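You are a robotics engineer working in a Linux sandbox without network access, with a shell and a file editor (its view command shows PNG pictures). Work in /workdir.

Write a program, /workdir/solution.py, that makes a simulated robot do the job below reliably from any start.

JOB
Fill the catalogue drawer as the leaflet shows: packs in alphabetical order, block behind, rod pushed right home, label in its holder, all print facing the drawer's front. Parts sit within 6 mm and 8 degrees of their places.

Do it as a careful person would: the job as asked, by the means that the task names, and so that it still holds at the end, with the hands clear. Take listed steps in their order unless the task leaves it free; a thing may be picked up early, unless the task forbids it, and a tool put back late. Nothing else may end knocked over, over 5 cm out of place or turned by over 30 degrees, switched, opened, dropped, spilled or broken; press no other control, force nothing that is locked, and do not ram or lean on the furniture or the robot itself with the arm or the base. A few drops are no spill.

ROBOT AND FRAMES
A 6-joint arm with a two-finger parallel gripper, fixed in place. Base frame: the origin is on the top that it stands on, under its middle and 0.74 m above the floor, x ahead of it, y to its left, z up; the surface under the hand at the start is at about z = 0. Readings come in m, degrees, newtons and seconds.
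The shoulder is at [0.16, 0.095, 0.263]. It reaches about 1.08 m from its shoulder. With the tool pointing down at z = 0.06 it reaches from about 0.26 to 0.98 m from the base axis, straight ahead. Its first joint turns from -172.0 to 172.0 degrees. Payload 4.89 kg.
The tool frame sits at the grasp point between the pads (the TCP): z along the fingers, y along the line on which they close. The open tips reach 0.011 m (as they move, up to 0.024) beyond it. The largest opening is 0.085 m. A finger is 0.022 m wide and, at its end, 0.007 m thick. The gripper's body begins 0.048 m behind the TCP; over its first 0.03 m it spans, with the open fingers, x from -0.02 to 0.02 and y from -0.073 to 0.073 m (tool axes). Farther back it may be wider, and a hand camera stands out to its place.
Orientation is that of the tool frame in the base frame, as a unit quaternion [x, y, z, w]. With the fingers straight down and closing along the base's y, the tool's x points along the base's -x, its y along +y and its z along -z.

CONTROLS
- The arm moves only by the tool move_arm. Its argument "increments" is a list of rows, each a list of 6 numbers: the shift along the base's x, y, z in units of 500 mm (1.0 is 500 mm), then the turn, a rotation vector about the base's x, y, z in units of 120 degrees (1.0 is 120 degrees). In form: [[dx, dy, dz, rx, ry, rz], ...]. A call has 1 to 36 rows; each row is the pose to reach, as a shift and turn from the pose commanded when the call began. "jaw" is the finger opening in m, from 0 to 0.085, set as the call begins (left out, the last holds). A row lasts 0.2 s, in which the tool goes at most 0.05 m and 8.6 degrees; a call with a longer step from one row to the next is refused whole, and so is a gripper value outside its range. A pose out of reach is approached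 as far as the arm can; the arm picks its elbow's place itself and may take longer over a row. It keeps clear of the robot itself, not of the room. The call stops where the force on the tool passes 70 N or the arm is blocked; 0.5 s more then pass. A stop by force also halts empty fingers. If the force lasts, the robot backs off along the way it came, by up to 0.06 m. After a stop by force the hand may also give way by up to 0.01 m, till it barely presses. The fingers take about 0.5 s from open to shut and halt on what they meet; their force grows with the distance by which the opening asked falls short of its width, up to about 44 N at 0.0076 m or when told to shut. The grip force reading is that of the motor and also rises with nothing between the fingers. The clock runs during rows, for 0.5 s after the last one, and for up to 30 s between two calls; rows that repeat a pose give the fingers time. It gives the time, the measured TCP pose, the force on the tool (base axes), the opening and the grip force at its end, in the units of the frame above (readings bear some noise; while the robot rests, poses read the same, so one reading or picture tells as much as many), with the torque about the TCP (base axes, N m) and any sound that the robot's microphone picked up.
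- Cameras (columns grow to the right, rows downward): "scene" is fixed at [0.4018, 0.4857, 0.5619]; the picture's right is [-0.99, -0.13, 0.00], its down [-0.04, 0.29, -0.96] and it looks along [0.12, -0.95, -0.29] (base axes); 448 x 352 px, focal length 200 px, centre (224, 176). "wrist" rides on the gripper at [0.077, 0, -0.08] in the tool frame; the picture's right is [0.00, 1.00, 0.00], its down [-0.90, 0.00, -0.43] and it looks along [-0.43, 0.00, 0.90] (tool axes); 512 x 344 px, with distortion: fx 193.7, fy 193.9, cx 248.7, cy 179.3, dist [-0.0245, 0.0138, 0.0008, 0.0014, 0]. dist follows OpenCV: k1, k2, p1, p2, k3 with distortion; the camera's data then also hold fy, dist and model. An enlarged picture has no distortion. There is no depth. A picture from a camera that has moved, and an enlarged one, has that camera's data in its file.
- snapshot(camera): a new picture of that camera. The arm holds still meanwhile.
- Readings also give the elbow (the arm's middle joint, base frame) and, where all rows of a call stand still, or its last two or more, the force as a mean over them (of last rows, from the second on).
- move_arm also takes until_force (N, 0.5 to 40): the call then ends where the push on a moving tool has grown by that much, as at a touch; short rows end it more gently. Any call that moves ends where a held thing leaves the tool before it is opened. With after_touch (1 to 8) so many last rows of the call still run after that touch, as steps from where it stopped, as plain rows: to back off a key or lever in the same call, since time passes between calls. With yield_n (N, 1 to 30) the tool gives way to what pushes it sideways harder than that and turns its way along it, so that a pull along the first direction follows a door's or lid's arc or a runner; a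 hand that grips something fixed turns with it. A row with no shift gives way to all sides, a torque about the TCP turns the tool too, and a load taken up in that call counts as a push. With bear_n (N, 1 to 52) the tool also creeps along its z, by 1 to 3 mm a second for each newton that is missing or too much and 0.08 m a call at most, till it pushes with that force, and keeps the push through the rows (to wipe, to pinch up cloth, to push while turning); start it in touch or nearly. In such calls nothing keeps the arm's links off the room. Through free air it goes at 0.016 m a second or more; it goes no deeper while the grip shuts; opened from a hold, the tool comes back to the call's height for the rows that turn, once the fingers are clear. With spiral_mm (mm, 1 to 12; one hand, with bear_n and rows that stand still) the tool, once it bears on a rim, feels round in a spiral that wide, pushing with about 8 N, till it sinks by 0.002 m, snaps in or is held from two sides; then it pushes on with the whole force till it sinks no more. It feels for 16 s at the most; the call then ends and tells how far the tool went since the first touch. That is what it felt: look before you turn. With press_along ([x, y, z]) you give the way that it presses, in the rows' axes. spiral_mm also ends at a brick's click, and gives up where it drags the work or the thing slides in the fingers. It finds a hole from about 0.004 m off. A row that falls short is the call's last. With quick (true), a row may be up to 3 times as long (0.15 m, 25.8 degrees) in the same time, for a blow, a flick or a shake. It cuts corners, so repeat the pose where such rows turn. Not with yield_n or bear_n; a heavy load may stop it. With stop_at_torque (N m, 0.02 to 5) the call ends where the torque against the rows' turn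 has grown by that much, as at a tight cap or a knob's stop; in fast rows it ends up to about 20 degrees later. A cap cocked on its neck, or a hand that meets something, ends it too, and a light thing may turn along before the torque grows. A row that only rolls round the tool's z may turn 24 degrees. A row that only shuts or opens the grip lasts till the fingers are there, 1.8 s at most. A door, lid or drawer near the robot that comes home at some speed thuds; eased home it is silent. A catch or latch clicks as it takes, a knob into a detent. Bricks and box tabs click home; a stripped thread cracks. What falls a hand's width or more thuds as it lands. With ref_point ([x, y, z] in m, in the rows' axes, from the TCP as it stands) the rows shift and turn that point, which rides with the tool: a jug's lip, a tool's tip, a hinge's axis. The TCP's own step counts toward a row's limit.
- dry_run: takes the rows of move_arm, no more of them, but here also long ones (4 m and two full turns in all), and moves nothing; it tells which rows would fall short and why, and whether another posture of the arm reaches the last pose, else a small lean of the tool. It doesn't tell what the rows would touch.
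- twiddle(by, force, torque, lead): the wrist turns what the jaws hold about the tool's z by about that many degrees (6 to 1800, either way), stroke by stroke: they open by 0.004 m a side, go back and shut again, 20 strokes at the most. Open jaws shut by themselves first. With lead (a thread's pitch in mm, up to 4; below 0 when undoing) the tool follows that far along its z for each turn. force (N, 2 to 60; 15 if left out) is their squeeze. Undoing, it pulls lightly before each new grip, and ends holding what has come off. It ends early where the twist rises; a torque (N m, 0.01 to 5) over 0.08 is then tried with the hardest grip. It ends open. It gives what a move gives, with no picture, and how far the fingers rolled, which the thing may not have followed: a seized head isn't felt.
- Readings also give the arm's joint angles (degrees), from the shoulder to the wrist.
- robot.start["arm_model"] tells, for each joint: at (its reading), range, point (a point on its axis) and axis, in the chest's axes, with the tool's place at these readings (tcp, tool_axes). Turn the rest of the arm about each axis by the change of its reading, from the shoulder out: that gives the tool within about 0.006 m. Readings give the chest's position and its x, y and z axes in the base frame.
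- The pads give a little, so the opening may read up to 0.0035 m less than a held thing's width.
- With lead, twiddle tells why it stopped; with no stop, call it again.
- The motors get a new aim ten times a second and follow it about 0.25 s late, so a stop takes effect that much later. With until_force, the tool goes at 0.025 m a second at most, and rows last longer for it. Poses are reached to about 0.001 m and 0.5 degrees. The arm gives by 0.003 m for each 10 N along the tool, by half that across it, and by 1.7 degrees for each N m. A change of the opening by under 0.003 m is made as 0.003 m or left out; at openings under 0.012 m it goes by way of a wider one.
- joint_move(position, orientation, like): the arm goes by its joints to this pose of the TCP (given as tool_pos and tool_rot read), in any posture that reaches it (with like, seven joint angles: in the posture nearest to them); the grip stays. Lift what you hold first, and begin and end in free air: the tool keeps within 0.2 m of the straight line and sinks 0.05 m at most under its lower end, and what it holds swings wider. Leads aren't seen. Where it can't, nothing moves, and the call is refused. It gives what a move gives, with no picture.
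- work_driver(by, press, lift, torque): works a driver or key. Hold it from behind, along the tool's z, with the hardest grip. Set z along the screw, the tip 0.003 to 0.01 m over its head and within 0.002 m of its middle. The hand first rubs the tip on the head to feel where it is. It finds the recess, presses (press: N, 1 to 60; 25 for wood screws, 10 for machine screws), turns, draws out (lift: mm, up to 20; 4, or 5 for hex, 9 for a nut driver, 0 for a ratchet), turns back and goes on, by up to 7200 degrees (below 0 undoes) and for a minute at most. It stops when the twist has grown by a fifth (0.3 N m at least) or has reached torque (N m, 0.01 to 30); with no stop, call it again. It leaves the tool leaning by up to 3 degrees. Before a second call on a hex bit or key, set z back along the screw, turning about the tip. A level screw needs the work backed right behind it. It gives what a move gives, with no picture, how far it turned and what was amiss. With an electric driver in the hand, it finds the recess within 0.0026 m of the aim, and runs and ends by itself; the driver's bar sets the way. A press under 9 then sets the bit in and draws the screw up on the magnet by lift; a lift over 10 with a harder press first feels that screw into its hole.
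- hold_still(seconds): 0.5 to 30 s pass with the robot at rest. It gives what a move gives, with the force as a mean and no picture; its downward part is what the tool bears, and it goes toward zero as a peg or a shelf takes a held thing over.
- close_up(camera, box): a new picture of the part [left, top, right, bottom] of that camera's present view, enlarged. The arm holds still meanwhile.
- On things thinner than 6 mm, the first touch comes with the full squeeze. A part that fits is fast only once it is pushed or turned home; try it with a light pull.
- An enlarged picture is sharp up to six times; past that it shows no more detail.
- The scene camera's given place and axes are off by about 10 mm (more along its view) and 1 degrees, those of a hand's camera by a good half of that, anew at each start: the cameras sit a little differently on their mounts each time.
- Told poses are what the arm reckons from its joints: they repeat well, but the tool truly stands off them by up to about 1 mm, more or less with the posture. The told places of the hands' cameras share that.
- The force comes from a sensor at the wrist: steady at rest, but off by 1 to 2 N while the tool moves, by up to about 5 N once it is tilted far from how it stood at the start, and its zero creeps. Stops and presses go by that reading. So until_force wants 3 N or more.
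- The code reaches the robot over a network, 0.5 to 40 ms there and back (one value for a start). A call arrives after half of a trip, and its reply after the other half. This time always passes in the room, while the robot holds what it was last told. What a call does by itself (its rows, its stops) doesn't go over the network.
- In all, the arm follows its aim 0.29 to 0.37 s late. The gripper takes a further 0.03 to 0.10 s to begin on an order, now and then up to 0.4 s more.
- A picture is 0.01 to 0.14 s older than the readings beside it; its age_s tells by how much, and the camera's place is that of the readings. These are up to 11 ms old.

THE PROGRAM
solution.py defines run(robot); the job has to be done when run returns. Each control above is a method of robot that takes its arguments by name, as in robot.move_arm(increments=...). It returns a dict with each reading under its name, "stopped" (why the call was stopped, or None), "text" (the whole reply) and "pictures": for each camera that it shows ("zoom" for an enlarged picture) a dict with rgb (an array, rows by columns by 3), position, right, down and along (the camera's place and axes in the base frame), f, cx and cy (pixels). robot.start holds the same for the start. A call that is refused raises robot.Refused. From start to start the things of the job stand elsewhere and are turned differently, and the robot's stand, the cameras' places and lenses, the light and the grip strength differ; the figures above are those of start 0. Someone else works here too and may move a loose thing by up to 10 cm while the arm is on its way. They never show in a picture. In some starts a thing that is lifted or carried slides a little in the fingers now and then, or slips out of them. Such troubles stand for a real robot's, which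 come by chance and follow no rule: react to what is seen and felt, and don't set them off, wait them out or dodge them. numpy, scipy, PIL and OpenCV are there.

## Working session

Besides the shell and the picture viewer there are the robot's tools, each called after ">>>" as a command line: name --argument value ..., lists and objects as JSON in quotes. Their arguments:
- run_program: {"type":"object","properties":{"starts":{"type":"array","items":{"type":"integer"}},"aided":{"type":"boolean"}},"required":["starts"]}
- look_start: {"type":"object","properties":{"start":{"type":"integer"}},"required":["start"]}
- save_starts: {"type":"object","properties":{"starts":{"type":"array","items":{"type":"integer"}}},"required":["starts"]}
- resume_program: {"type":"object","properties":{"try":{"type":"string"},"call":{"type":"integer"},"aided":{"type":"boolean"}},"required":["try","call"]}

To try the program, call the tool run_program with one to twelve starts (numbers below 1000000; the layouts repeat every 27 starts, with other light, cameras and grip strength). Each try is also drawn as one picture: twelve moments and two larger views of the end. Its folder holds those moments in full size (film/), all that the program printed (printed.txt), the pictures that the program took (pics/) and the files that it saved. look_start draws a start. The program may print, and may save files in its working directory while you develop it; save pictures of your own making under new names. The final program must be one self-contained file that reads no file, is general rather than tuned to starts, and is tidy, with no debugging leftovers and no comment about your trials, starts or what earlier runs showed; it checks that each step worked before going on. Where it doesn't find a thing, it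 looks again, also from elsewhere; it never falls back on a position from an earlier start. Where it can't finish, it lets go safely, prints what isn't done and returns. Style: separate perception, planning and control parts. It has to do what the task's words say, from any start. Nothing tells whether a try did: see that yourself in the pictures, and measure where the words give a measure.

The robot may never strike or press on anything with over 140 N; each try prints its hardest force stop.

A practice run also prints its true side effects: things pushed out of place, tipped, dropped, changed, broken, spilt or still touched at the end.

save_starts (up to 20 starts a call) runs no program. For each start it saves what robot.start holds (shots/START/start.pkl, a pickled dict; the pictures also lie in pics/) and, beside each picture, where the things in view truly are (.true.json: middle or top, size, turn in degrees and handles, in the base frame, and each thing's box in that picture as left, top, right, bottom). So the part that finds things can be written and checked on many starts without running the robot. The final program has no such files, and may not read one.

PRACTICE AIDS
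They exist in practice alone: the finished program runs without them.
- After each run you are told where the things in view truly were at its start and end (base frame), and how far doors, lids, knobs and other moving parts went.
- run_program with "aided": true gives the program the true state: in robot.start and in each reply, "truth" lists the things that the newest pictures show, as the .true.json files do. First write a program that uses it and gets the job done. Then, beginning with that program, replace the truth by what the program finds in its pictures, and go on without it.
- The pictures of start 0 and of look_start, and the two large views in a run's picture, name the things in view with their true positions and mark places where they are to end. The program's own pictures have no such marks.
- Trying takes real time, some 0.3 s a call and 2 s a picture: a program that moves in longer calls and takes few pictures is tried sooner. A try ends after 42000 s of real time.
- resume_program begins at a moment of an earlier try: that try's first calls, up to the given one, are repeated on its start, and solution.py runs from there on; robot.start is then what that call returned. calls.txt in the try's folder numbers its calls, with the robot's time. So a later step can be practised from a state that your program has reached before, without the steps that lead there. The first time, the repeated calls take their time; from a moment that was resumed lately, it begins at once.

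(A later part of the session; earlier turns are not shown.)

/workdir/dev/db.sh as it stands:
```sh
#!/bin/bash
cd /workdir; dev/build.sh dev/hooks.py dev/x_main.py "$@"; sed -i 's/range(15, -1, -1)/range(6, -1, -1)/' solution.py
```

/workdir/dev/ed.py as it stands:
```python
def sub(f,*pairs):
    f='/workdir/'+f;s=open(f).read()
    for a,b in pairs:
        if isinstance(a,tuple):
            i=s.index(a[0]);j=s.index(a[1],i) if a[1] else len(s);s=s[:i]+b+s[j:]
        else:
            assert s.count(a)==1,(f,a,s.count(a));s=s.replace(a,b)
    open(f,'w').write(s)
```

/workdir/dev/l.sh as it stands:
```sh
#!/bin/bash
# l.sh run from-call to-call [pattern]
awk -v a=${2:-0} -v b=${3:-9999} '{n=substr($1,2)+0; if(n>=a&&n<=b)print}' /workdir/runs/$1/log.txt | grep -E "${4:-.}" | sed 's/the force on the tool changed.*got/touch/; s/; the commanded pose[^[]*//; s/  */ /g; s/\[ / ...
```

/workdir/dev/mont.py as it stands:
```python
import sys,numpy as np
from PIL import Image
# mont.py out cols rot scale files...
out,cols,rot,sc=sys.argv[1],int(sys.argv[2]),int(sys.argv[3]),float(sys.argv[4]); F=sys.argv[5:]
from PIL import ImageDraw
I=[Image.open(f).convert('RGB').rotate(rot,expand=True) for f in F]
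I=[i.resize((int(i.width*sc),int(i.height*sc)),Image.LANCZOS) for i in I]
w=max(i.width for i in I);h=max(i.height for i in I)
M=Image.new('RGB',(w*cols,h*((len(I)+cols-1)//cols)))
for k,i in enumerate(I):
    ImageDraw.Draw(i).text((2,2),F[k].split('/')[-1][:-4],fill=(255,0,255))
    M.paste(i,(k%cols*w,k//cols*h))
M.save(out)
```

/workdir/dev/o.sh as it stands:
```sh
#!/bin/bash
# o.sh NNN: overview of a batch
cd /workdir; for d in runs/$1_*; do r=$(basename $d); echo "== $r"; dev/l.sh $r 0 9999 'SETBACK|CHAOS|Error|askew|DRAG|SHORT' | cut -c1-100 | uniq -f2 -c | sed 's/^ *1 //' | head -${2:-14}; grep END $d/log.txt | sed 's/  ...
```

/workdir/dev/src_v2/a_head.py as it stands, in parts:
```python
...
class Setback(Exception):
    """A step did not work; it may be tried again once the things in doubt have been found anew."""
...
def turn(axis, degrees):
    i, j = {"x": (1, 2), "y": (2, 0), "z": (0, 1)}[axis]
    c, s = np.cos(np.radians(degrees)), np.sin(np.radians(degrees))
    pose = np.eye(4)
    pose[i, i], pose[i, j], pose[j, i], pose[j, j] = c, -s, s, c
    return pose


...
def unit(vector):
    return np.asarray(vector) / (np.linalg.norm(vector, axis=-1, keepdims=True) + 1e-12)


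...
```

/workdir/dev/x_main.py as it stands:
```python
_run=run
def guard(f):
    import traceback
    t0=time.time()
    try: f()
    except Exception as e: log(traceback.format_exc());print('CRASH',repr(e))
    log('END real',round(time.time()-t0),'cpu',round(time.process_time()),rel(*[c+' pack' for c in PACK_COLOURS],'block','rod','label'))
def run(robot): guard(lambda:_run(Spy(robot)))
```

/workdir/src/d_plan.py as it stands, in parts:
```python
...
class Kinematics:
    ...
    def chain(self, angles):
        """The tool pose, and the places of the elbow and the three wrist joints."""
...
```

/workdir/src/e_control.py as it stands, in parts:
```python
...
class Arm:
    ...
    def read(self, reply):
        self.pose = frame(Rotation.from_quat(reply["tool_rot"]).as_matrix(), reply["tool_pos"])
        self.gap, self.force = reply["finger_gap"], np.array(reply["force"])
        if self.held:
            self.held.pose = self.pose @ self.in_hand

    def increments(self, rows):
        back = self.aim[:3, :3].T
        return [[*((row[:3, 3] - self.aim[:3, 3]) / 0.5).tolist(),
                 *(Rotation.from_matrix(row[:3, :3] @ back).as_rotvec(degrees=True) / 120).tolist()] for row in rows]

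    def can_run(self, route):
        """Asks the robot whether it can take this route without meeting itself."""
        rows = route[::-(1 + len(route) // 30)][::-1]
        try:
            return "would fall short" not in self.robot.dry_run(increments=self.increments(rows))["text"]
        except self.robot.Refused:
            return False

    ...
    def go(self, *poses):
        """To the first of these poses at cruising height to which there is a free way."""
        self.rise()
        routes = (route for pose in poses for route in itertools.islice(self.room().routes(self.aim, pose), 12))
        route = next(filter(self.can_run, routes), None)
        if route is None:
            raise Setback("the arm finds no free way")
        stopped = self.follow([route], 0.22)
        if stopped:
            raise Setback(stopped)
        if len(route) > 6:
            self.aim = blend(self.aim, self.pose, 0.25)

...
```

>>> run_program --starts '[108,116,118,120,121,123,124,125]' --aided true

```text
start 108: the program ran to its end; ended at 448 s after 384 calls; force stops 0; side effects: none; picture: runs/047_start108/film.png
truly, at the start (base frame, m): oak catalogue drawer middle [0.544, -0.336, 0.048], turned -92.0 degrees; red card pack middle [0.288, -0.414, 0.046], turned -53.0 degrees; yellow card pack middle [0.765, -0.104, 0.046], turned 139.0 degrees; green card pack middle [0.744, -0.415, 0.046], turned -21.0 degrees; blue card pack middle [0.766, -0.223, 0.046], turned 147.0 degrees; purple card pack middle [0.955, -0.332, 0.046], turned -156.0 degrees; follower block middle [0.779, -0.309, 0.048], turned 177.0 degrees; brass card rod middle [0.254, -0.103, 0.02], turned -85.0 degrees; drawer label middle [0.151, -0.313, 0.022], turned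 -149.0 degrees
truly, at the end (base frame, m): oak catalogue drawer middle [0.544, -0.336, 0.048], turned -92.0 degrees; red card pack middle [0.5, -0.333, 0.052], turned -92.0 degrees; yellow card pack middle [0.524, -0.336, 0.052], turned -92.0 degrees; green card pack middle [0.551, -0.337, 0.052], turned -92.0 degrees; blue card pack middle [0.575, -0.338, 0.052], turned -92.0 degrees; purple card pack middle [0.599, -0.339, 0.052], turned -92.0 degrees; follower block middle [0.623, -0.338, 0.054], turned 88.0 degrees; brass card rod middle [0.522, -0.336, 0.017], turned -92.0 degrees; drawer label middle [0.151, -0.313, 0.022], turned -149.0 degrees; catalogue leaflet middle [0.567, -0.581, 0.133], turned 176.0 degrees; slotted label stand middle [0.151, -0.313, 0.007], turned -149.0 degrees; rod rest middle [0.254, -0.102, 0.012], turned -175.0 degrees
Gave up because the arm finds no free way. Not done: pushing the rod home, closing up the packs, inserting the label, seating the label, putting the drawer back, the last check.

start 116: the program ran to its end; ended at 396 s after 369 calls; force stops 0; side effects: none; picture: runs/047_start116/film.png
truly, at the start (base frame, m): oak catalogue drawer middle [0.57, -0.305, 0.048], turned -153.0 degrees; red card pack middle [0.261, -0.335, 0.046], turned -85.0 degrees; yellow card pack middle [0.801, -0.155, 0.046], turned 170.0 degrees; green card pack middle [0.776, -0.409, 0.046], turned -5.0 degrees; blue card pack middle [0.727, -0.097, 0.046], turned -177.0 degrees; purple card pack middle [0.924, -0.263, 0.046], turned 88.0 degrees; follower block middle [0.809, -0.294, 0.048], turned 145.0 degrees; brass card rod middle [0.208, -0.181, 0.02], turned -120.0 degrees; drawer label middle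 [0.142, -0.287, 0.022], turned 166.0 degrees
truly, at the end (base frame, m): oak catalogue drawer middle [0.57, -0.305, 0.048], turned -153.0 degrees; red card pack middle [0.549, -0.262, 0.052], turned -153.0 degrees; yellow card pack middle [0.56, -0.286, 0.052], turned -153.0 degrees; green card pack middle [0.571, -0.307, 0.052], turned -153.0 degrees; brass card rod middle [0.23, -0.267, 0.005], turned -120.0 degrees; drawer label middle [0.142, -0.287, 0.022], turned 166.0 degrees; slotted label stand middle [0.142, -0.287, 0.007], turned 166.0 degrees; rod rest middle [0.207, -0.18, 0.012], turned 150.0 degrees; catalogue leaflet middle [0.541, -0.594, 0.133], turned -179.0 degrees
Gave up because the arm finds no free way. Not done: starting the rod, threading the rod, pushing the rod home, closing up the packs, inserting the label, seating the label, putting the drawer back, the last check.

start 118: the program ran to its end; ended at 94 s after 725 calls; force stops 0; side effects: none; picture: runs/047_start118/film.png
truly, at the start (base frame, m): oak catalogue drawer middle [0.218, 0.546, 0.048], turned 54.0 degrees; red card pack middle [0.363, 0.322, 0.046], turned -34.0 degrees; yellow card pack middle [0.056, 0.863, 0.046], turned -71.0 degrees; green card pack middle [0.343, 0.743, 0.046], turned -57.0 degrees; blue card pack middle [0.045, 0.695, 0.046], turned -82.0 degrees; purple card pack middle [0.207, 0.952, 0.046], turned 156.0 degrees; follower block middle [0.149, 0.782, 0.048], turned -115.0 degrees; brass card rod middle [0.135, 0.22, 0.02], turned 7.0 degrees; drawer label middle [0.394, 0.226, 0.022], turned -110.0 degrees; rod rest middle [0.135, 0.22, 0.012], turned -83.0 degrees
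truly, at the end (base frame, m): oak catalogue drawer middle [0.218, 0.546, 0.048], turned 54.0 degrees; red card pack middle [0.363, 0.322, 0.046], turned -34.0 degrees; yellow card pack middle [0.056, 0.863, 0.046], turned -71.0 degrees; green card pack middle [0.343, 0.743, 0.046], turned -57.0 degrees; blue card pack middle [0.045, 0.695, 0.046], turned -82.0 degrees; purple card pack middle [0.207, 0.952, 0.046], turned 156.0 degrees; follower block middle [0.149, 0.782, 0.048], turned -115.0 degrees; brass card rod middle [0.135, 0.22, 0.02], turned 7.0 degrees; rod rest middle [0.135, 0.22, 0.012], turned -83.0 degrees; catalogue leaflet middle [0.518, 0.605, 0.133], turned -88.0 degrees; slotted label stand middle [0.394, 0.226, 0.007], turned -110.0 degrees
Gave up because the arm finds no free way. Not done: calibrating the camera, looking at the parts, filing the red pack, filing the yellow pack, filing the green pack, filing the blue pack, filing the purple pack, filing the block, starting the rod, threading the rod, pushing the rod home, closing up the packs, inserting the label, seating the label, putting the drawer back, the last check.

start 120: the program ran to its end; ended at 194 s after 250 calls; force stops 0; side effects: none; picture: runs/047_start120/film.png
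truly, at the start (base frame, m): oak catalogue drawer middle [0.445, 0.037, 0.048], turned -102.0 degrees; red card pack middle [0.329, -0.151, 0.046], turned -108.0 degrees; yellow card pack middle [0.549, 0.373, 0.046], turned -165.0 degrees; green card pack middle [0.728, 0.064, 0.046], turned -112.0 degrees; blue card pack middle [0.576, 0.285, 0.046], turned -126.0 degrees; purple card pack middle [0.752, 0.291, 0.046], turned 142.0 degrees; follower block middle [0.643, 0.177, 0.048], turned -42.0 degrees; brass card rod middle [0.199, -0.13, 0.005], turned -36.0 degrees; slotted label stand middle [0.172, -0.284, 0.007], turned -116.0 degrees; catalogue leaflet middle [0.78, -0.112, 0.133], turned -137.0 degrees
truly, at the end (base frame, m): oak catalogue drawer middle [0.444, 0.037, 0.048], turned -102.0 degrees; red card pack middle [0.398, 0.045, 0.052], turned -102.0 degrees; yellow card pack middle [0.519, 0.373, 0.046], turned -165.0 degrees; green card pack middle [0.728, 0.064, 0.046], turned -112.0 degrees; blue card pack middle [0.576, 0.285, 0.046], turned -126.0 degrees; purple card pack middle [0.752, 0.291, 0.046], turned 142.0 degrees; follower block middle [0.643, 0.177, 0.048], turned -42.0 degrees; brass card rod middle [0.199, -0.13, 0.005], turned -36.0 degrees
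Gave up because the arm finds no free way. Not done: filing the yellow pack, filing the green pack, filing the blue pack, filing the purple pack, filing the block, starting the rod, threading the rod, pushing the rod home, closing up the packs, inserting the label, seating the label, putting the drawer back, the last check.

start 121: the program ran to its end; ended at 131 s after 213 calls; force stops 0; side effects: none; picture: runs/047_start121/film.png
truly, at the start (base frame, m): oak catalogue drawer middle [0.344, 0.498, 0.048], turned -155.0 degrees; red card pack middle [0.489, 0.27, 0.046], turned -37.0 degrees; yellow card pack middle [0.179, 0.862, 0.046], turned -69.0 degrees; green card pack middle [0.417, 0.755, 0.046], turned -149.0 degrees; blue card pack middle [0.107, 0.681, 0.046], turned -72.0 degrees; purple card pack middle [0.451, 0.884, 0.046], turned -14.0 degrees; follower block middle [0.304, 0.707, 0.048], turned -77.0 degrees; brass card rod middle [0.262, 0.192, 0.02], turned -27.0 degrees; drawer label middle [0.444, 0.098, 0.022], turned -99.0 degrees; rod rest middle [0.261, 0.192, 0.012], turned -117.0 degrees; slotted label stand middle [0.444, 0.098, 0.007], turned -99.0 degrees; catalogue leaflet middle [0.616, 0.566, 0.133], turned -87.0 degrees
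truly, at the end (base frame, m): oak catalogue drawer middle [0.344, 0.498, 0.048], turned -155.0 degrees; red card pack middle [0.49, 0.27, 0.046], turned -37.0 degrees; yellow card pack middle [0.179, 0.862, 0.046], turned -69.0 degrees; green card pack middle [0.417, 0.755, 0.046], turned -149.0 degrees; blue card pack middle [0.107, 0.681, 0.046], turned -72.0 degrees; purple card pack middle [0.451, 0.884, 0.046], turned -14.0 degrees; follower block middle [0.304, 0.707, 0.048], turned -77.0 degrees; brass card rod middle [0.262, 0.192, 0.02], turned -27.0 degrees; drawer label middle [0.444, 0.098, 0.022], turned -99.0 degrees; slotted label stand middle [0.444, 0.098, 0.007], turned -99.0 degrees; rod rest middle [0.261, 0.192, 0.012], turned -117.0 degrees; catalogue leaflet middle [0.616, 0.566, 0.133], turned -87.0 degrees
Gave up because the arm finds no free way. Not done: filing the red pack, filing the yellow pack, filing the green pack, filing the blue pack, filing the purple pack, filing the block, starting the rod, threading the rod, pushing the rod home, closing up the packs, inserting the label, seating the label, putting the drawer back, the last check.

start 123: the program ran to its end; ended at 412 s after 361 calls; force stops 0; side effects: none; picture: runs/047_start123/film.png
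truly, at the start (base frame, m): oak catalogue drawer middle [0.264, 0.481, 0.048], turned 2.0 degrees; red card pack middle [0.404, 0.272, 0.046], turned -88.0 degrees; yellow card pack middle [0.179, 0.908, 0.046], turned -106.0 degrees; green card pack middle [0.484, 0.707, 0.046], turned -81.0 degrees; blue card pack middle [0.194, 0.657, 0.046], turned 134.0 degrees; purple card pack middle [0.399, 0.906, 0.046], turned -97.0 degrees; follower block middle [0.361, 0.694, 0.048], turned 169.0 degrees; brass card rod middle [0.064, 0.217, 0.02], turned -20.0 degrees; drawer label middle [0.359, 0.114, 0.022], turned -85.0 degrees; catalogue leaflet middle [0.591, 0.401, 0.133], turned -98.0 degrees; slotted label stand middle [0.359, 0.114, 0.007], turned -85.0 degrees; rod rest middle [0.063, 0.216, 0.012], turned -110.0 degrees
truly, at the end (base frame, m): oak catalogue drawer middle [0.264, 0.48, 0.048], turned 2.0 degrees; red card pack middle [0.267, 0.433, 0.052], turned 2.0 degrees; yellow card pack middle [0.265, 0.458, 0.052], turned 2.0 degrees; green card pack middle [0.265, 0.483, 0.052], turned 2.0 degrees; blue card pack middle [0.262, 0.507, 0.052], turned 2.0 degrees; purple card pack middle [0.264, 0.533, 0.052], turned 2.0 degrees; follower block middle [0.261, 0.557, 0.054], turned 2.0 degrees; brass card rod middle [0.063, 0.337, 0.005], turned -35.0 degrees; rod rest middle [0.063, 0.217, 0.012], turned -110.0 degrees; slotted label stand middle [0.359, 0.114, 0.007], turned -85.0 degrees; catalogue leaflet middle [0.591, 0.401, 0.133], turned -98.0 degrees
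Gave up because the arm finds no free way. Not done: starting the rod, threading the rod, pushing the rod home, closing up the packs, inserting the label, seating the label, putting the drawer back, the last check.

start 124: the program ran to its end; ended at 456 s after 398 calls; force stops 0; side effects: none; picture: runs/047_start124/film.png
truly, at the start (base frame, m): oak catalogue drawer middle [0.305, 0.478, 0.048], turned -28.0 degrees; red card pack middle [0.294, 0.165, 0.046], turned 72.0 degrees; yellow card pack middle [0.097, 0.806, 0.046], turned 87.0 degrees; green card pack middle [0.384, 0.712, 0.046], turned -115.0 degrees; blue card pack middle [0.203, 0.694, 0.046], turned -123.0 degrees; purple card pack middle [0.186, 0.837, 0.046], turned -47.0 degrees; follower block middle [0.295, 0.76, 0.048], turned -90.0 degrees; brass card rod middle [0.104, 0.298, 0.02], turned 7.0 degrees; drawer label middle [0.363, 0.105, 0.022], turned -71.0 degrees; rod rest middle [0.104, 0.297, 0.012], turned -83.0 degrees; slotted label stand middle [0.363, 0.105, 0.007], turned -71.0 degrees; catalogue leaflet middle [0.611, 0.547, 0.133], turned -95.0 degrees
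truly, at the end (base frame, m): oak catalogue drawer middle [0.306, 0.478, 0.048], turned -15.0 degrees; red card pack middle [0.296, 0.437, 0.052], turned -15.0 degrees; yellow card pack middle [0.301, 0.461, 0.052], turned -15.0 degrees; green card pack middle [0.308, 0.484, 0.052], turned -15.0 degrees; blue card pack middle [0.314, 0.507, 0.052], turned -15.0 degrees; purple card pack middle [0.321, 0.531, 0.052], turned -15.0 degrees; follower block middle [0.326, 0.554, 0.054], turned 165.0 degrees; brass card rod middle [0.301, 0.458, 0.017], turned -15.0 degrees; rod rest middle [0.103, 0.297, 0.012], turned -83.0 degrees; catalogue leaflet middle [0.611, 0.547, 0.133], turned -95.0 degrees; slotted label stand middle [0.363, 0.105, 0.007], turned -71.0 degrees
Gave up because the arm finds no free way. Not done: pushing the rod home, closing up the packs, inserting the label, seating the label, putting the drawer back, the last check.

start 125: the program ran to its end; ended at 144 s after 226 calls; force stops 0; side effects: none; picture: runs/047_start125/film.png
truly, at the start (base frame, m): oak catalogue drawer middle [0.526, -0.225, 0.048], turned 149.0 degrees; red card pack middle [0.339, -0.411, 0.046], turned 9.0 degrees; yellow card pack middle [0.881, -0.141, 0.046], turned -44.0 degrees; green card pack middle [0.681, -0.408, 0.046], turned -3.0 degrees; blue card pack middle [0.734, -0.234, 0.046], turned 174.0 degrees; purple card pack middle [0.839, -0.393, 0.046], turned 156.0 degrees; follower block middle [0.753, -0.303, 0.048], turned -6.0 degrees; brass card rod middle [0.179, -0.223, 0.005], turned 91.0 degrees; drawer label middle [0.165, -0.292, 0.022], turned -150.0 degrees; catalogue leaflet middle [0.553, -0.581, 0.133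], turned -177.0 degrees
truly, at the end (base frame, m): oak catalogue drawer middle [0.526, -0.225, 0.048], turned 149.0 degrees; red card pack middle [0.339, -0.411, 0.046], turned 9.0 degrees; green card pack middle [0.681, -0.408, 0.046], turned -3.0 degrees; blue card pack middle [0.734, -0.234, 0.046], turned 174.0 degrees; purple card pack middle [0.839, -0.393, 0.046], turned 156.0 degrees; brass card rod middle [0.179, -0.223, 0.005], turned 91.0 degrees; drawer label middle [0.165, -0.292, 0.022], turned -150.0 degrees; slotted label stand middle [0.165, -0.292, 0.007], turned -150.0 degrees; catalogue leaflet middle [0.553, -0.581, 0.133], turned -177.0 degrees; rod rest middle [0.25, -0.18, 0.012], turned 180.0 degrees
Gave up because the arm finds no free way. Not done: filing the red pack, filing the yellow pack, filing the green pack, filing the blue pack, filing the purple pack, filing the block, starting the rod, threading the rod, pushing the rod home, closing up the packs, inserting the label, seating the label, putting the drawer back, the last check.
```

```bash
cd /workdir && for r in 108 116 118 120 121 125; do echo "== $r $(grep -c 'SHORT dry' runs/047_start$r/log.txt)"; grep 'SHORT dry' runs/047_start$r/log.txt | head -2 | sed 's/  */ /g' | cut -c1-330; done; grep -n -A3 dry_run runs/047_start121/calls.txt | tail -5 | cut -c1-300
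```

```text
== 108 132
[36 51] SHORT dry [-38.02 24.19 107.15 132.47 97.91 -98.14] [-52.26 -0.63 108.02 114.8 86.98 157.94] would fall short: row 19, 20, 21, 22, 23, 24, 25, 26, 27 (row 19: joint 6 at its end (1 is at the shoulder); short by 0.003 m and 101.0 degrees; anoth
[37 51] SHORT dry [-38.02 24.19 107.15 132.47 97.91 -98.14] [-52.26 -0.63 108.02 114.8 86.98 157.94] would fall short: row 18, 19, 20, 21, 22, 23, 24, 25, 26, 27 (row 18: joint 6 at its end (1 is at the shoulder); short by 0.003 m and 109.0 degrees; a
== 116 132
[36 53] SHORT dry [-34.42 23.06 102.81 126.46 98.05 -94.44] [-46.6 -0.12 102.78 110.33 87.72 163.55] would fall short: row 19, 20, 21, 22, 23, 24, 25, 26, 27 (row 19: joint 6 at its end (1 is at the shoulder); short by 0.003 m and 96.0 degrees; anothe
[37 53] SHORT dry [-34.42 23.06 102.81 126.46 98.05 -94.44] [-46.6 -0.12 102.78 110.33 87.72 163.55] would fall short: row 18, 19, 20, 21, 22, 23, 24, 25, 26, 27 (row 18: joint 6 at its end (1 is at the shoulder); short by 0.003 m and 104.0 degrees; a
== 118 672
[36 46] SHORT dry [ 70.38 19.97 112.97 135.67 97.53 -109.75] [ 53.84 -3.8 109.81 112.48 85.29 144.11] would fall short: row 18, 19, 20, 21, 22, 23, 24, 25, 26 (row 18: joint 6 at its end (1 is at the shoulder); short by 0.004 m and 116.0 degrees; anoth
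[37 46] SHORT dry [ 70.38 19.97 112.97 135.67 97.53 -109.75] [ 53.84 -3.8 109.81 112.48 85.29 144.11] would fall short: row 18, 19, 20, 21, 22, 23, 24, 25, 26, 27 (row 18: joint 6 at its end (1 is at the shoulder); short by 0.004 m and 122.0 degrees; a
== 120 136
[36 50] SHORT dry [ 1.01 4.01 134.27 138.12 98.01 -88.98] [-19.94 -33.91 130.45 104.07 87.28 160.23] would fall short: row 18, 19, 20, 21, 22, 23, 24, 25, 26 (row 18: joint 6 at its end (1 is at the shoulder); short by 0.003 m and 98.0 degrees; anothe
[37 50] SHORT dry [ 1.01 4.01 134.27 138.12 98.01 -88.98] [-19.94 -33.91 130.45 104.07 87.28 160.23] would fall short: row 18, 19, 20, 21, 22, 23, 24, 25, 26 (row 18: joint 6 at its end (1 is at the shoulder); short by 0.003 m and 96.0 degrees; anothe
== 121 132
[35 44] SHORT dry [ 56.62 22.45 106.02 128.98 97.93 -93.42] [ 44.33 -2.9 107.38 112.18 87.85 164.48] would fall short: row 19, 20, 21, 22, 23, 24, 25, 26, 27 (row 19: joint 6 at its end (1 is at the shoulder); short by 0.003 m and 95.0 degrees; anothe
[36 44] SHORT dry [ 56.62 22.45 106.02 128.98 97.93 -93.42] [ 44.33 -2.9 107.38 112.18 87.85 164.48] would fall short: row 18, 19, 20, 21, 22, 23, 24, 25, 26, 27 (row 18: joint 6 at its end (1 is at the shoulder); short by 0.003 m and 103.0 degrees; a
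== 125 132
[36 50] SHORT dry [-30.08 17.54 115.97 133.57 97.98 -90.02] [-43.7 -10.19 115.95 113.54 88.11 166.43] would fall short: row 19, 20, 21, 22, 23, 24, 25, 26, 27 (row 19: joint 6 at its end (1 is at the shoulder); short by 0.003 m and 92.0 degrees; anothe
[37 50] SHORT dry [-30.08 17.54 115.97 133.57 97.98 -90.02] [-43.7 -10.19 115.95 113.54 88.11 166.43] would fall short: row 18, 19, 20, 21, 22, 23, 24, 25, 26, 27 (row 18: joint 6 at its end (1 is at the shoulder); short by 0.003 m and 100.0 degrees; a
209:209 120.3 s dry_run
210:210 120.3 s dry_run
211-211 126.8 s move_arm
212-212 128.5 s move_arm
213-213 130.7 s move_arm
```

```bash
cd /workdir && grep -oh "would fall short.\{0,260\}" runs/046_start108/*.txt | sed 's/row [0-9, ]*(/(/' | head -3; grep -h "SHORT dry" runs/047*/log.txt | grep -o "(row [0-9]*: [a-z' 0-9]*" | sed 's/(row [0-9]*: //' | sort | uniq -c
```

```text
would fall short: (row 1: the arm would meet the robot's body; short by 0.037 m and 5.0 degrees; no clear posture reaches the last pose from here; it does with the tool turned by [-13.0, 1.0, -8.0] degrees about the base axes)"]
would fall short: (row 1: the arm would meet the robot's body; short by 0.057 m and 6.0 degrees; no clear posture reaches the last pose from here; it does with the tool turned by [-13.0, 0.0, -8.0] degrees about the base axes)"]
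would fall short: (row 1: the arm would meet the robot's body; short by 0.051 m and 6.0 degrees; another posture of the arm reaches the last pose)"]
   1565 joint 6 at its end 
     35 the arm would meet the robot's body
```

```bash
cd /workdir && grep "SHORT dry.*robot's body" runs/047*/log.txt | sed 's/  */ /g; s/would fall short: row [0-9, ]*//' | cut -c1-200 | uniq -f2 -w60 | head -12; grep -h "SHORT dry" runs/047*/log.txt | python -c "
import sys,re
import numpy as np
d=[]
for l in sys.stdin:
    a,b=[np.array(x.split(),float) for x in re.findall(r'\[(.*?)\]',l)[1:3]];d.append(abs(a[5]-b[5]))
print(np.unique(np.round(d)))"
```

```text
runs/047_start123/log.txt:[279 401] SHORT dry [ 10.55 -24.43 152.76 109.43 62.83 4.22] [ 65.67 -4.92 143.89 137.16 89.66 -169.31] (row 16: the arm would meet the robot's body; short by 0.016 m and 117
[164. 174. 201. 210. 217. 220. 221. 223. 224. 245. 249. 254. 256. 257.
 258.]
```

```bash
cd /workdir && cat > /tmp/e.py <<'EOF'
exec(open('/workdir/dev/ed.py').read())
sub('src/e_control.py',
(('    def increments(self, rows):','    def can_run('),'''    def increments(self, rows):
        """The rows as the robot takes them; the rotation vector runs on past a half turn."""
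        increments, last = [], np.zeros(3)
        for row in rows:
            vector = Rotation.from_matrix(row[:3, :3] @ self.aim[:3, :3].T).as_rotvec(degrees=True)
            last = min(vector, vector - 360 * unit(vector), key=lambda choice: np.linalg.norm(choice - last))
            increments.append(np.r_[(row[:3, 3] - self.aim[:3, 3]) / 0.5, last / 120].tolist())
        return increments

'''),
('''        route = next(filter(self.can_run, routes), None)
        if route is None:
            raise Setback("the arm finds no free way")
''','''        first = next(routes, None)
        if first is None:
            raise Setback("the arm finds no free way")
        route = next(filter(self.can_run, itertools.chain([first], routes)), first)
'''))
EOF
python /tmp/e.py; dev/db.sh
```

```text
(no output)
```

>>> run_program --starts '[120,123]' --aided true

```text
start 120: the program ran to its end; ended at 824 s after 463 calls; force stops 0; side effects: none; picture: runs/048_start120/film.png
truly, at the start (base frame, m): oak catalogue drawer middle [0.445, 0.037, 0.048], turned -102.0 degrees; red card pack middle [0.329, -0.151, 0.046], turned -108.0 degrees; yellow card pack middle [0.549, 0.373, 0.046], turned -165.0 degrees; green card pack middle [0.728, 0.064, 0.046], turned -112.0 degrees; blue card pack middle [0.576, 0.285, 0.046], turned -126.0 degrees; purple card pack middle [0.752, 0.291, 0.046], turned 142.0 degrees; follower block middle [0.643, 0.177, 0.048], turned -42.0 degrees; brass card rod middle [0.199, -0.13, 0.005], turned -36.0 degrees; slotted label stand middle [0.172, -0.284, 0.007], turned -116.0 degrees; catalogue leaflet middle [0.78, -0.112, 0.133], turned -137.0 degrees
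truly, at the end (base frame, m): oak catalogue drawer middle [0.447, 0.037, 0.048], turned -146.0 degrees; red card pack middle [0.421, 0.074, 0.052], turned -146.0 degrees; yellow card pack middle [0.435, 0.055, 0.052], turned -146.0 degrees; green card pack middle [0.449, 0.035, 0.052], turned -146.0 degrees; blue card pack middle [0.463, 0.011, 0.052], turned -146.0 degrees; purple card pack middle [0.477, -0.008, 0.052], turned -146.0 degrees; follower block middle [0.491, -0.027, 0.054], turned -146.0 degrees; brass card rod middle [0.447, 0.037, 0.017], turned -146.0 degrees; drawer label middle [0.404, 0.104, 0.099], turned -148.0 degrees; rod rest middle [0.163, -0.092, 0.012], turned -135.0 degrees
Gave up because the label is not to be seen in its holder. Not done: seating the label, putting the drawer back, the last check.

start 123: the program ran to its end; ended at 801 s after 439 calls; force stops 0; side effects: none; picture: runs/048_start123/film.png
truly, at the start (base frame, m): oak catalogue drawer middle [0.264, 0.481, 0.048], turned 2.0 degrees; red card pack middle [0.404, 0.272, 0.046], turned -88.0 degrees; yellow card pack middle [0.179, 0.908, 0.046], turned -106.0 degrees; green card pack middle [0.484, 0.707, 0.046], turned -81.0 degrees; blue card pack middle [0.194, 0.657, 0.046], turned 134.0 degrees; purple card pack middle [0.399, 0.906, 0.046], turned -97.0 degrees; follower block middle [0.361, 0.694, 0.048], turned 169.0 degrees; brass card rod middle [0.064, 0.217, 0.02], turned -20.0 degrees; drawer label middle [0.359, 0.114, 0.022], turned -85.0 degrees; catalogue leaflet middle [0.591, 0.401, 0.133], turned -98.0 degrees; slotted label stand middle [0.359, 0.114, 0.007], turned -85.0 degrees; rod rest middle [0.063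, 0.216, 0.012], turned -110.0 degrees
truly, at the end (base frame, m): oak catalogue drawer middle [0.264, 0.485, 0.048], turned 2.0 degrees; red card pack middle [0.267, 0.439, 0.052], turned 2.0 degrees; yellow card pack middle [0.265, 0.463, 0.052], turned 2.0 degrees; green card pack middle [0.264, 0.487, 0.052], turned 2.0 degrees; blue card pack middle [0.263, 0.514, 0.052], turned 2.0 degrees; purple card pack middle [0.263, 0.539, 0.052], turned 2.0 degrees; follower block middle [0.261, 0.562, 0.054], turned -178.0 degrees; brass card rod middle [0.264, 0.486, 0.017], turned 2.0 degrees; drawer label middle [0.272, 0.405, 0.101], turned 5.0 degrees; catalogue leaflet middle [0.591, 0.401, 0.133], turned -98.0 degrees; slotted label stand middle [0.359, 0.114, 0.007], turned -85.0 degrees; rod rest middle [0.062, 0.217, 0.012], turned -110.0 degrees
Gave up because the label is not to be seen in its holder. Not done: seating the label, putting the drawer back, the last check.
```

```bash
cd /workdir && dev/o.sh 048
```

```text
== 048_start120
      2 [225 383] SETBACK the rod cannot be reached
      7 [421 782] SETBACK the label is not to be seen in its holder
[463 823] END real 654 cpu 69 R[0.9 32.5 52. ] R[-0.1 56.1 52. ] R[-0.5 80.5 52. ] R[1.3 108.2 52. ] R[0.3 131.8 52. ] R[-0.7 155.4 54. ] R[-0. 77.7 17. ] y0.0 t2 R[-1.8 -1.9 99. ] y-2.0 t31
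== 048_start123
[104 162] SETBACK the yellow pack slipped out of the fingers
      7 [397 748] SETBACK the label is not to be seen in its holder
[439 801] END real 620 cpu 69 R[1.4 31.6 52. ] R[0.2 55.7 52. ] R[0.1 79.7 52. ] R[0. 106.7 52. ] R[0.9 131.7 52. ] R[-0.3 154.8 54. ] y-180.0 t0 R[0. 78.7 17. ] R[5.2 -2.5 101. ] y3.0 t30
```

```bash
cd /workdir && dev/l.sh 048_start123 355 400 | cut -c1-170; dev/l.sh 048_start120 385 422 | cut -c1-170; ls runs/048_start123/v39* runs/048_start120/v42*
```

```text
[357 665] accept drawer [0.33] [264.49 485.25 48.41] 2.2 T[264. 485. 48.] y2.0 t0
[358 665] measure rod 0.46 [0.52 -1.48 0.01 -0. -0. -1.64] R[0. 78.7 17. ] y0.0 t0
[361 668] accept drawer [0.52] [263.79 485.07 48.37] 2.2 T[264. 485. 48.] y2.0 t0
[362 668] measure red pack 0.46 [0.38 0.8 -0.04 -0. -0. -0.18] R[1.4 31.6 52. ] y0.0 t0
[363 668] measure purple pack 0.35 [1.34 1.48 0.03 -0. -0. -0.08] R[0.9 131.7 52. ] y0.0 t0
[363 668] STEP insert_label cpu 60
[366 676] accept label [0.82] [358.75 113.47 22.01] -84.9 T[359. 114. 22.] y-85.0 t0
[369 679] accept label [0.57] [358.67 116.33 22.01] -84.8 T[359. 114. 22.] y-85.0 t0
[372 689] gripped label 0.002 [-0.4 -0.7 -0.3] [-0.05 -0.23 -0.09 0.01 -0.16 0.08]
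[377 697] accept drawer [0.48] [264.45 485.1 48.38] 2.2 T[264. 485. 48.] y2.0 t0
[379 702] STOP row 13: touch [-0.5, -0.5, 0.5] [0.2673, 0.4048, 0.1411] 0.002
[379 702] inserted [-0.2 -0.68 17. 0.25 0.04 -0.1 ] [-0.52 -0.48 0.5 ]
[380 707] inserted [-0.13 -1.34 15.7 -0.33 -0.17 -0.1 ] [-1.98 -1.93 5.2 ]
[381 711] inserted [-0.44 -1.83 13.9 -0.32 0.06 -0.1 ] [-2.68 -2. 3.4 ]
[382 716] inserted [-0.72 -1.33 12.8 -0.21 0.05 -0.1 ] [-2.88 -1.99 3.2 ]
[383 718] STOP row 5: touch [-1.4, -0.4, -0.2] [0.2666, 0.4049, 0.1356] 0.002
[387 730] STOP row 17: touch [-0.5, 0.3, 0.2] [0.2653, 0.404, 0.1348] 0.002
[387 730] inserted [-2.14 -1.68 10.7 -0.1 -0.06 -0.1 ] [-0.49 0.32 0.2 ]
[388 731] STOP row 5: touch [-0.6, 0.1, 0.0] [0.2652, 0.4043, 0.1346] 0.002
[389 736] inserted [-2.35 -1.97 8.5 -0.1 -0.06 -0.21] [-1.99 -2.43 5.9 ]
[390 738] STOP row 6: touch [-1.1, -0.4, -1.0] [0.2648, 0.4036, 0.1317] 0.002
[392 741] STEP seat_label cpu 61
[396 748] accept drawer [0.53] [264.43 484.57 48.37] 2.1 T[264. 485. 48.] y2.0 t0
[397 748] measure label 0.09 [0.23 -0.04 -3.86 -0. 0.13 0. ] R[5.2 -2.5 101. ] y3.0 t30
[397 748] SETBACK the label is not to be seen in its holder
[400 753] accept drawer [0.6] [263.84 485.04 48.33] 2.1 T[264. 485. 48.] y2.0 t0
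[386 692] accept label [0.42] [170.66 -286.17 22.01] -116.2 T[172. -284. 22.] y-116.0 t0
[389 702] gripped label 0.002 [-0.3 -1. 0.9] [0.1 -0.31 0.11 0.13 -0.2 0.03]
[394 709] accept drawer [0.59] [446.6 36.22 48.76] -145.8 T[447. 36. 48.] y-146.0 t0
[396 714] STOP row 12: touch [0.1, -1.2, 0.4] [0.4008, 0.1023, 0.1411] 0.002
[396 714] inserted [0.47 -0.96 16.75 0.07 0.09 -0.1 ] [0.59 1.05 0.4 ]
[397 719] inserted [-0.37 -1.38 16.45 -0.01 0.24 0.01] [0.96 -0.9 3.2 ]
[398 723] inserted [-0.71 -1.54 15.55 0.02 0.35 -0.1 ] [-1.97 0.13 2.1 ]
[399 728] inserted [-0.31 -0.93 14.85 -0.01 0.24 0.01] [0.46 -0.56 3.2 ]
[403 739] STOP row 13: touch [-0.5, -1.0, 0.4] [0.404, 0.1035, 0.1392] 0.002
[403 739] inserted [-2.41 -0.29 14.85 -0.1 -0.45 -0.1 ] [0.97 0.55 0.4 ]
[404 744] inserted [-2.54 -1.69 14.14 -0.25 -0.17 0.01] [0.49 -0.7 3.9 ]
[405 748] inserted [-2.86 -1.43 13.14 -0.29 -0.28 0.01] [0.46 -1.28 2.9 ]
[406 753] inserted [-2.09 -1.26 12.84 -0.07 -0.34 -0.1 ] [1.33 0.54 3.3 ]
[407 755] STOP row 5: touch [-0.7, -1.2, 0.1] [0.4026, 0.1038, 0.136] 0.002
[411 766] STOP row 16: touch [-0.4, -1.1, 0.4] [0.3994, 0.1014, 0.1345] 0.002
[411 766] inserted [2.14 -1. 10.15 0.07 0.09 -0.1 ] [0.95 0.68 0.4 ]
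[412 768] STOP row 4: touch [0.0, -1.2, 0.6] [0.3994, 0.1014, 0.1345] 0.002
[413 773] inserted [2.05 -1.55 8.35 -0.01 0.24 0.01] [0.49 -1.06 2.8 ]
[414 774] STOP row 4: touch [-0.5, -0.6, 0.1] [0.3989, 0.1017, 0.1323] 0.002
[416 777] STEP seat_label cpu 62
[420 782] accept drawer [0.52] [446.22 37.5 48.77] -146.3 T[447. 37. 48.] y-146.0 t0
[421 782] measure label 0.12 [1.99 -0. -3.97 0. 0.21 0. ] R[-1.8 -1.9 99. ] y-2.0 t31
[421 782] SETBACK the label is not to be seen in its holder
runs/048_start120/v420_drawer.jpg
runs/048_start120/v421_in.jpg
runs/048_start120/v424_drawer.jpg
runs/048_start120/v427_drawer.jpg
runs/048_start120/v428_in.jpg
runs/048_start123/v396_drawer.jpg
runs/048_start123/v397_in.jpg
```

```bash
cd /workdir/runs && python ../dev/mont.py /workdir/pics/m.png 3 0 0.5 048_start123/v366_label.jpg 048_start123/v369_label.jpg 048_start123/v397_in.jpg $(ls 048_start120/v38*label.jpg) 048_start120/v421_in.jpg; grep -h "inserted" 04[45]*/log.txt | wc -l; for d in 04[45]*; do echo $d $(grep -c inserted $d/log.txt) $(grep -B1 "gripped label" $d/log.txt | grep accept | tail -1 | cut -c1-120); done
```

```text
17
044_start102 2 [271 639] accept label [0.42] [ 156.14 -398.65 22.01] -177.7 T[ 157. -400. 22.] y-177.0 t0
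044_start104 1 [249 541] accept label [0.54] [ 268.09 -190.55 22.01] -92.5 T[ 268. -191. 22.] y-92.0 t0
044_start106 0
044_start111 2 [305 719] accept label [0.39] [ 217.7 -274.67 22.01] -172.8 T[ 218. -274. 22.] y-173.0 t0
045_start106 2 [230 536] accept label [0.54] [452.08 140.78 22.01] -109.3 T[453. 141. 22.] y-110.0 t0
045_start108 0
045_start109 2 [326 734] accept label [0.69] [497.03 119.77 22.01] -88.9 T[497. 120. 22.] y-89.0 t0
045_start110 2 [213 502] accept label [0.58] [ 105.62 -279.42 22.01] 161.8 T[ 106. -279. 22.] y162.0 t0
045_start113 2 [345 814] accept label [0.69] [476.21 99.26 22.01] -72.4 T[476. 100. 22.] y-72.0 t0
045_start116 2 [315 722] accept label [0.67] [ 140.61 -289.03 22.01] 162.8 T[ 141. -290. 22.] y162.0 t0
045_start118 0
045_start120 2 [320 760] accept label [0.58] [ 172.38 -283.79 22.01] -115.9 T[ 172. -284. 22.] y-116.0 t0
```

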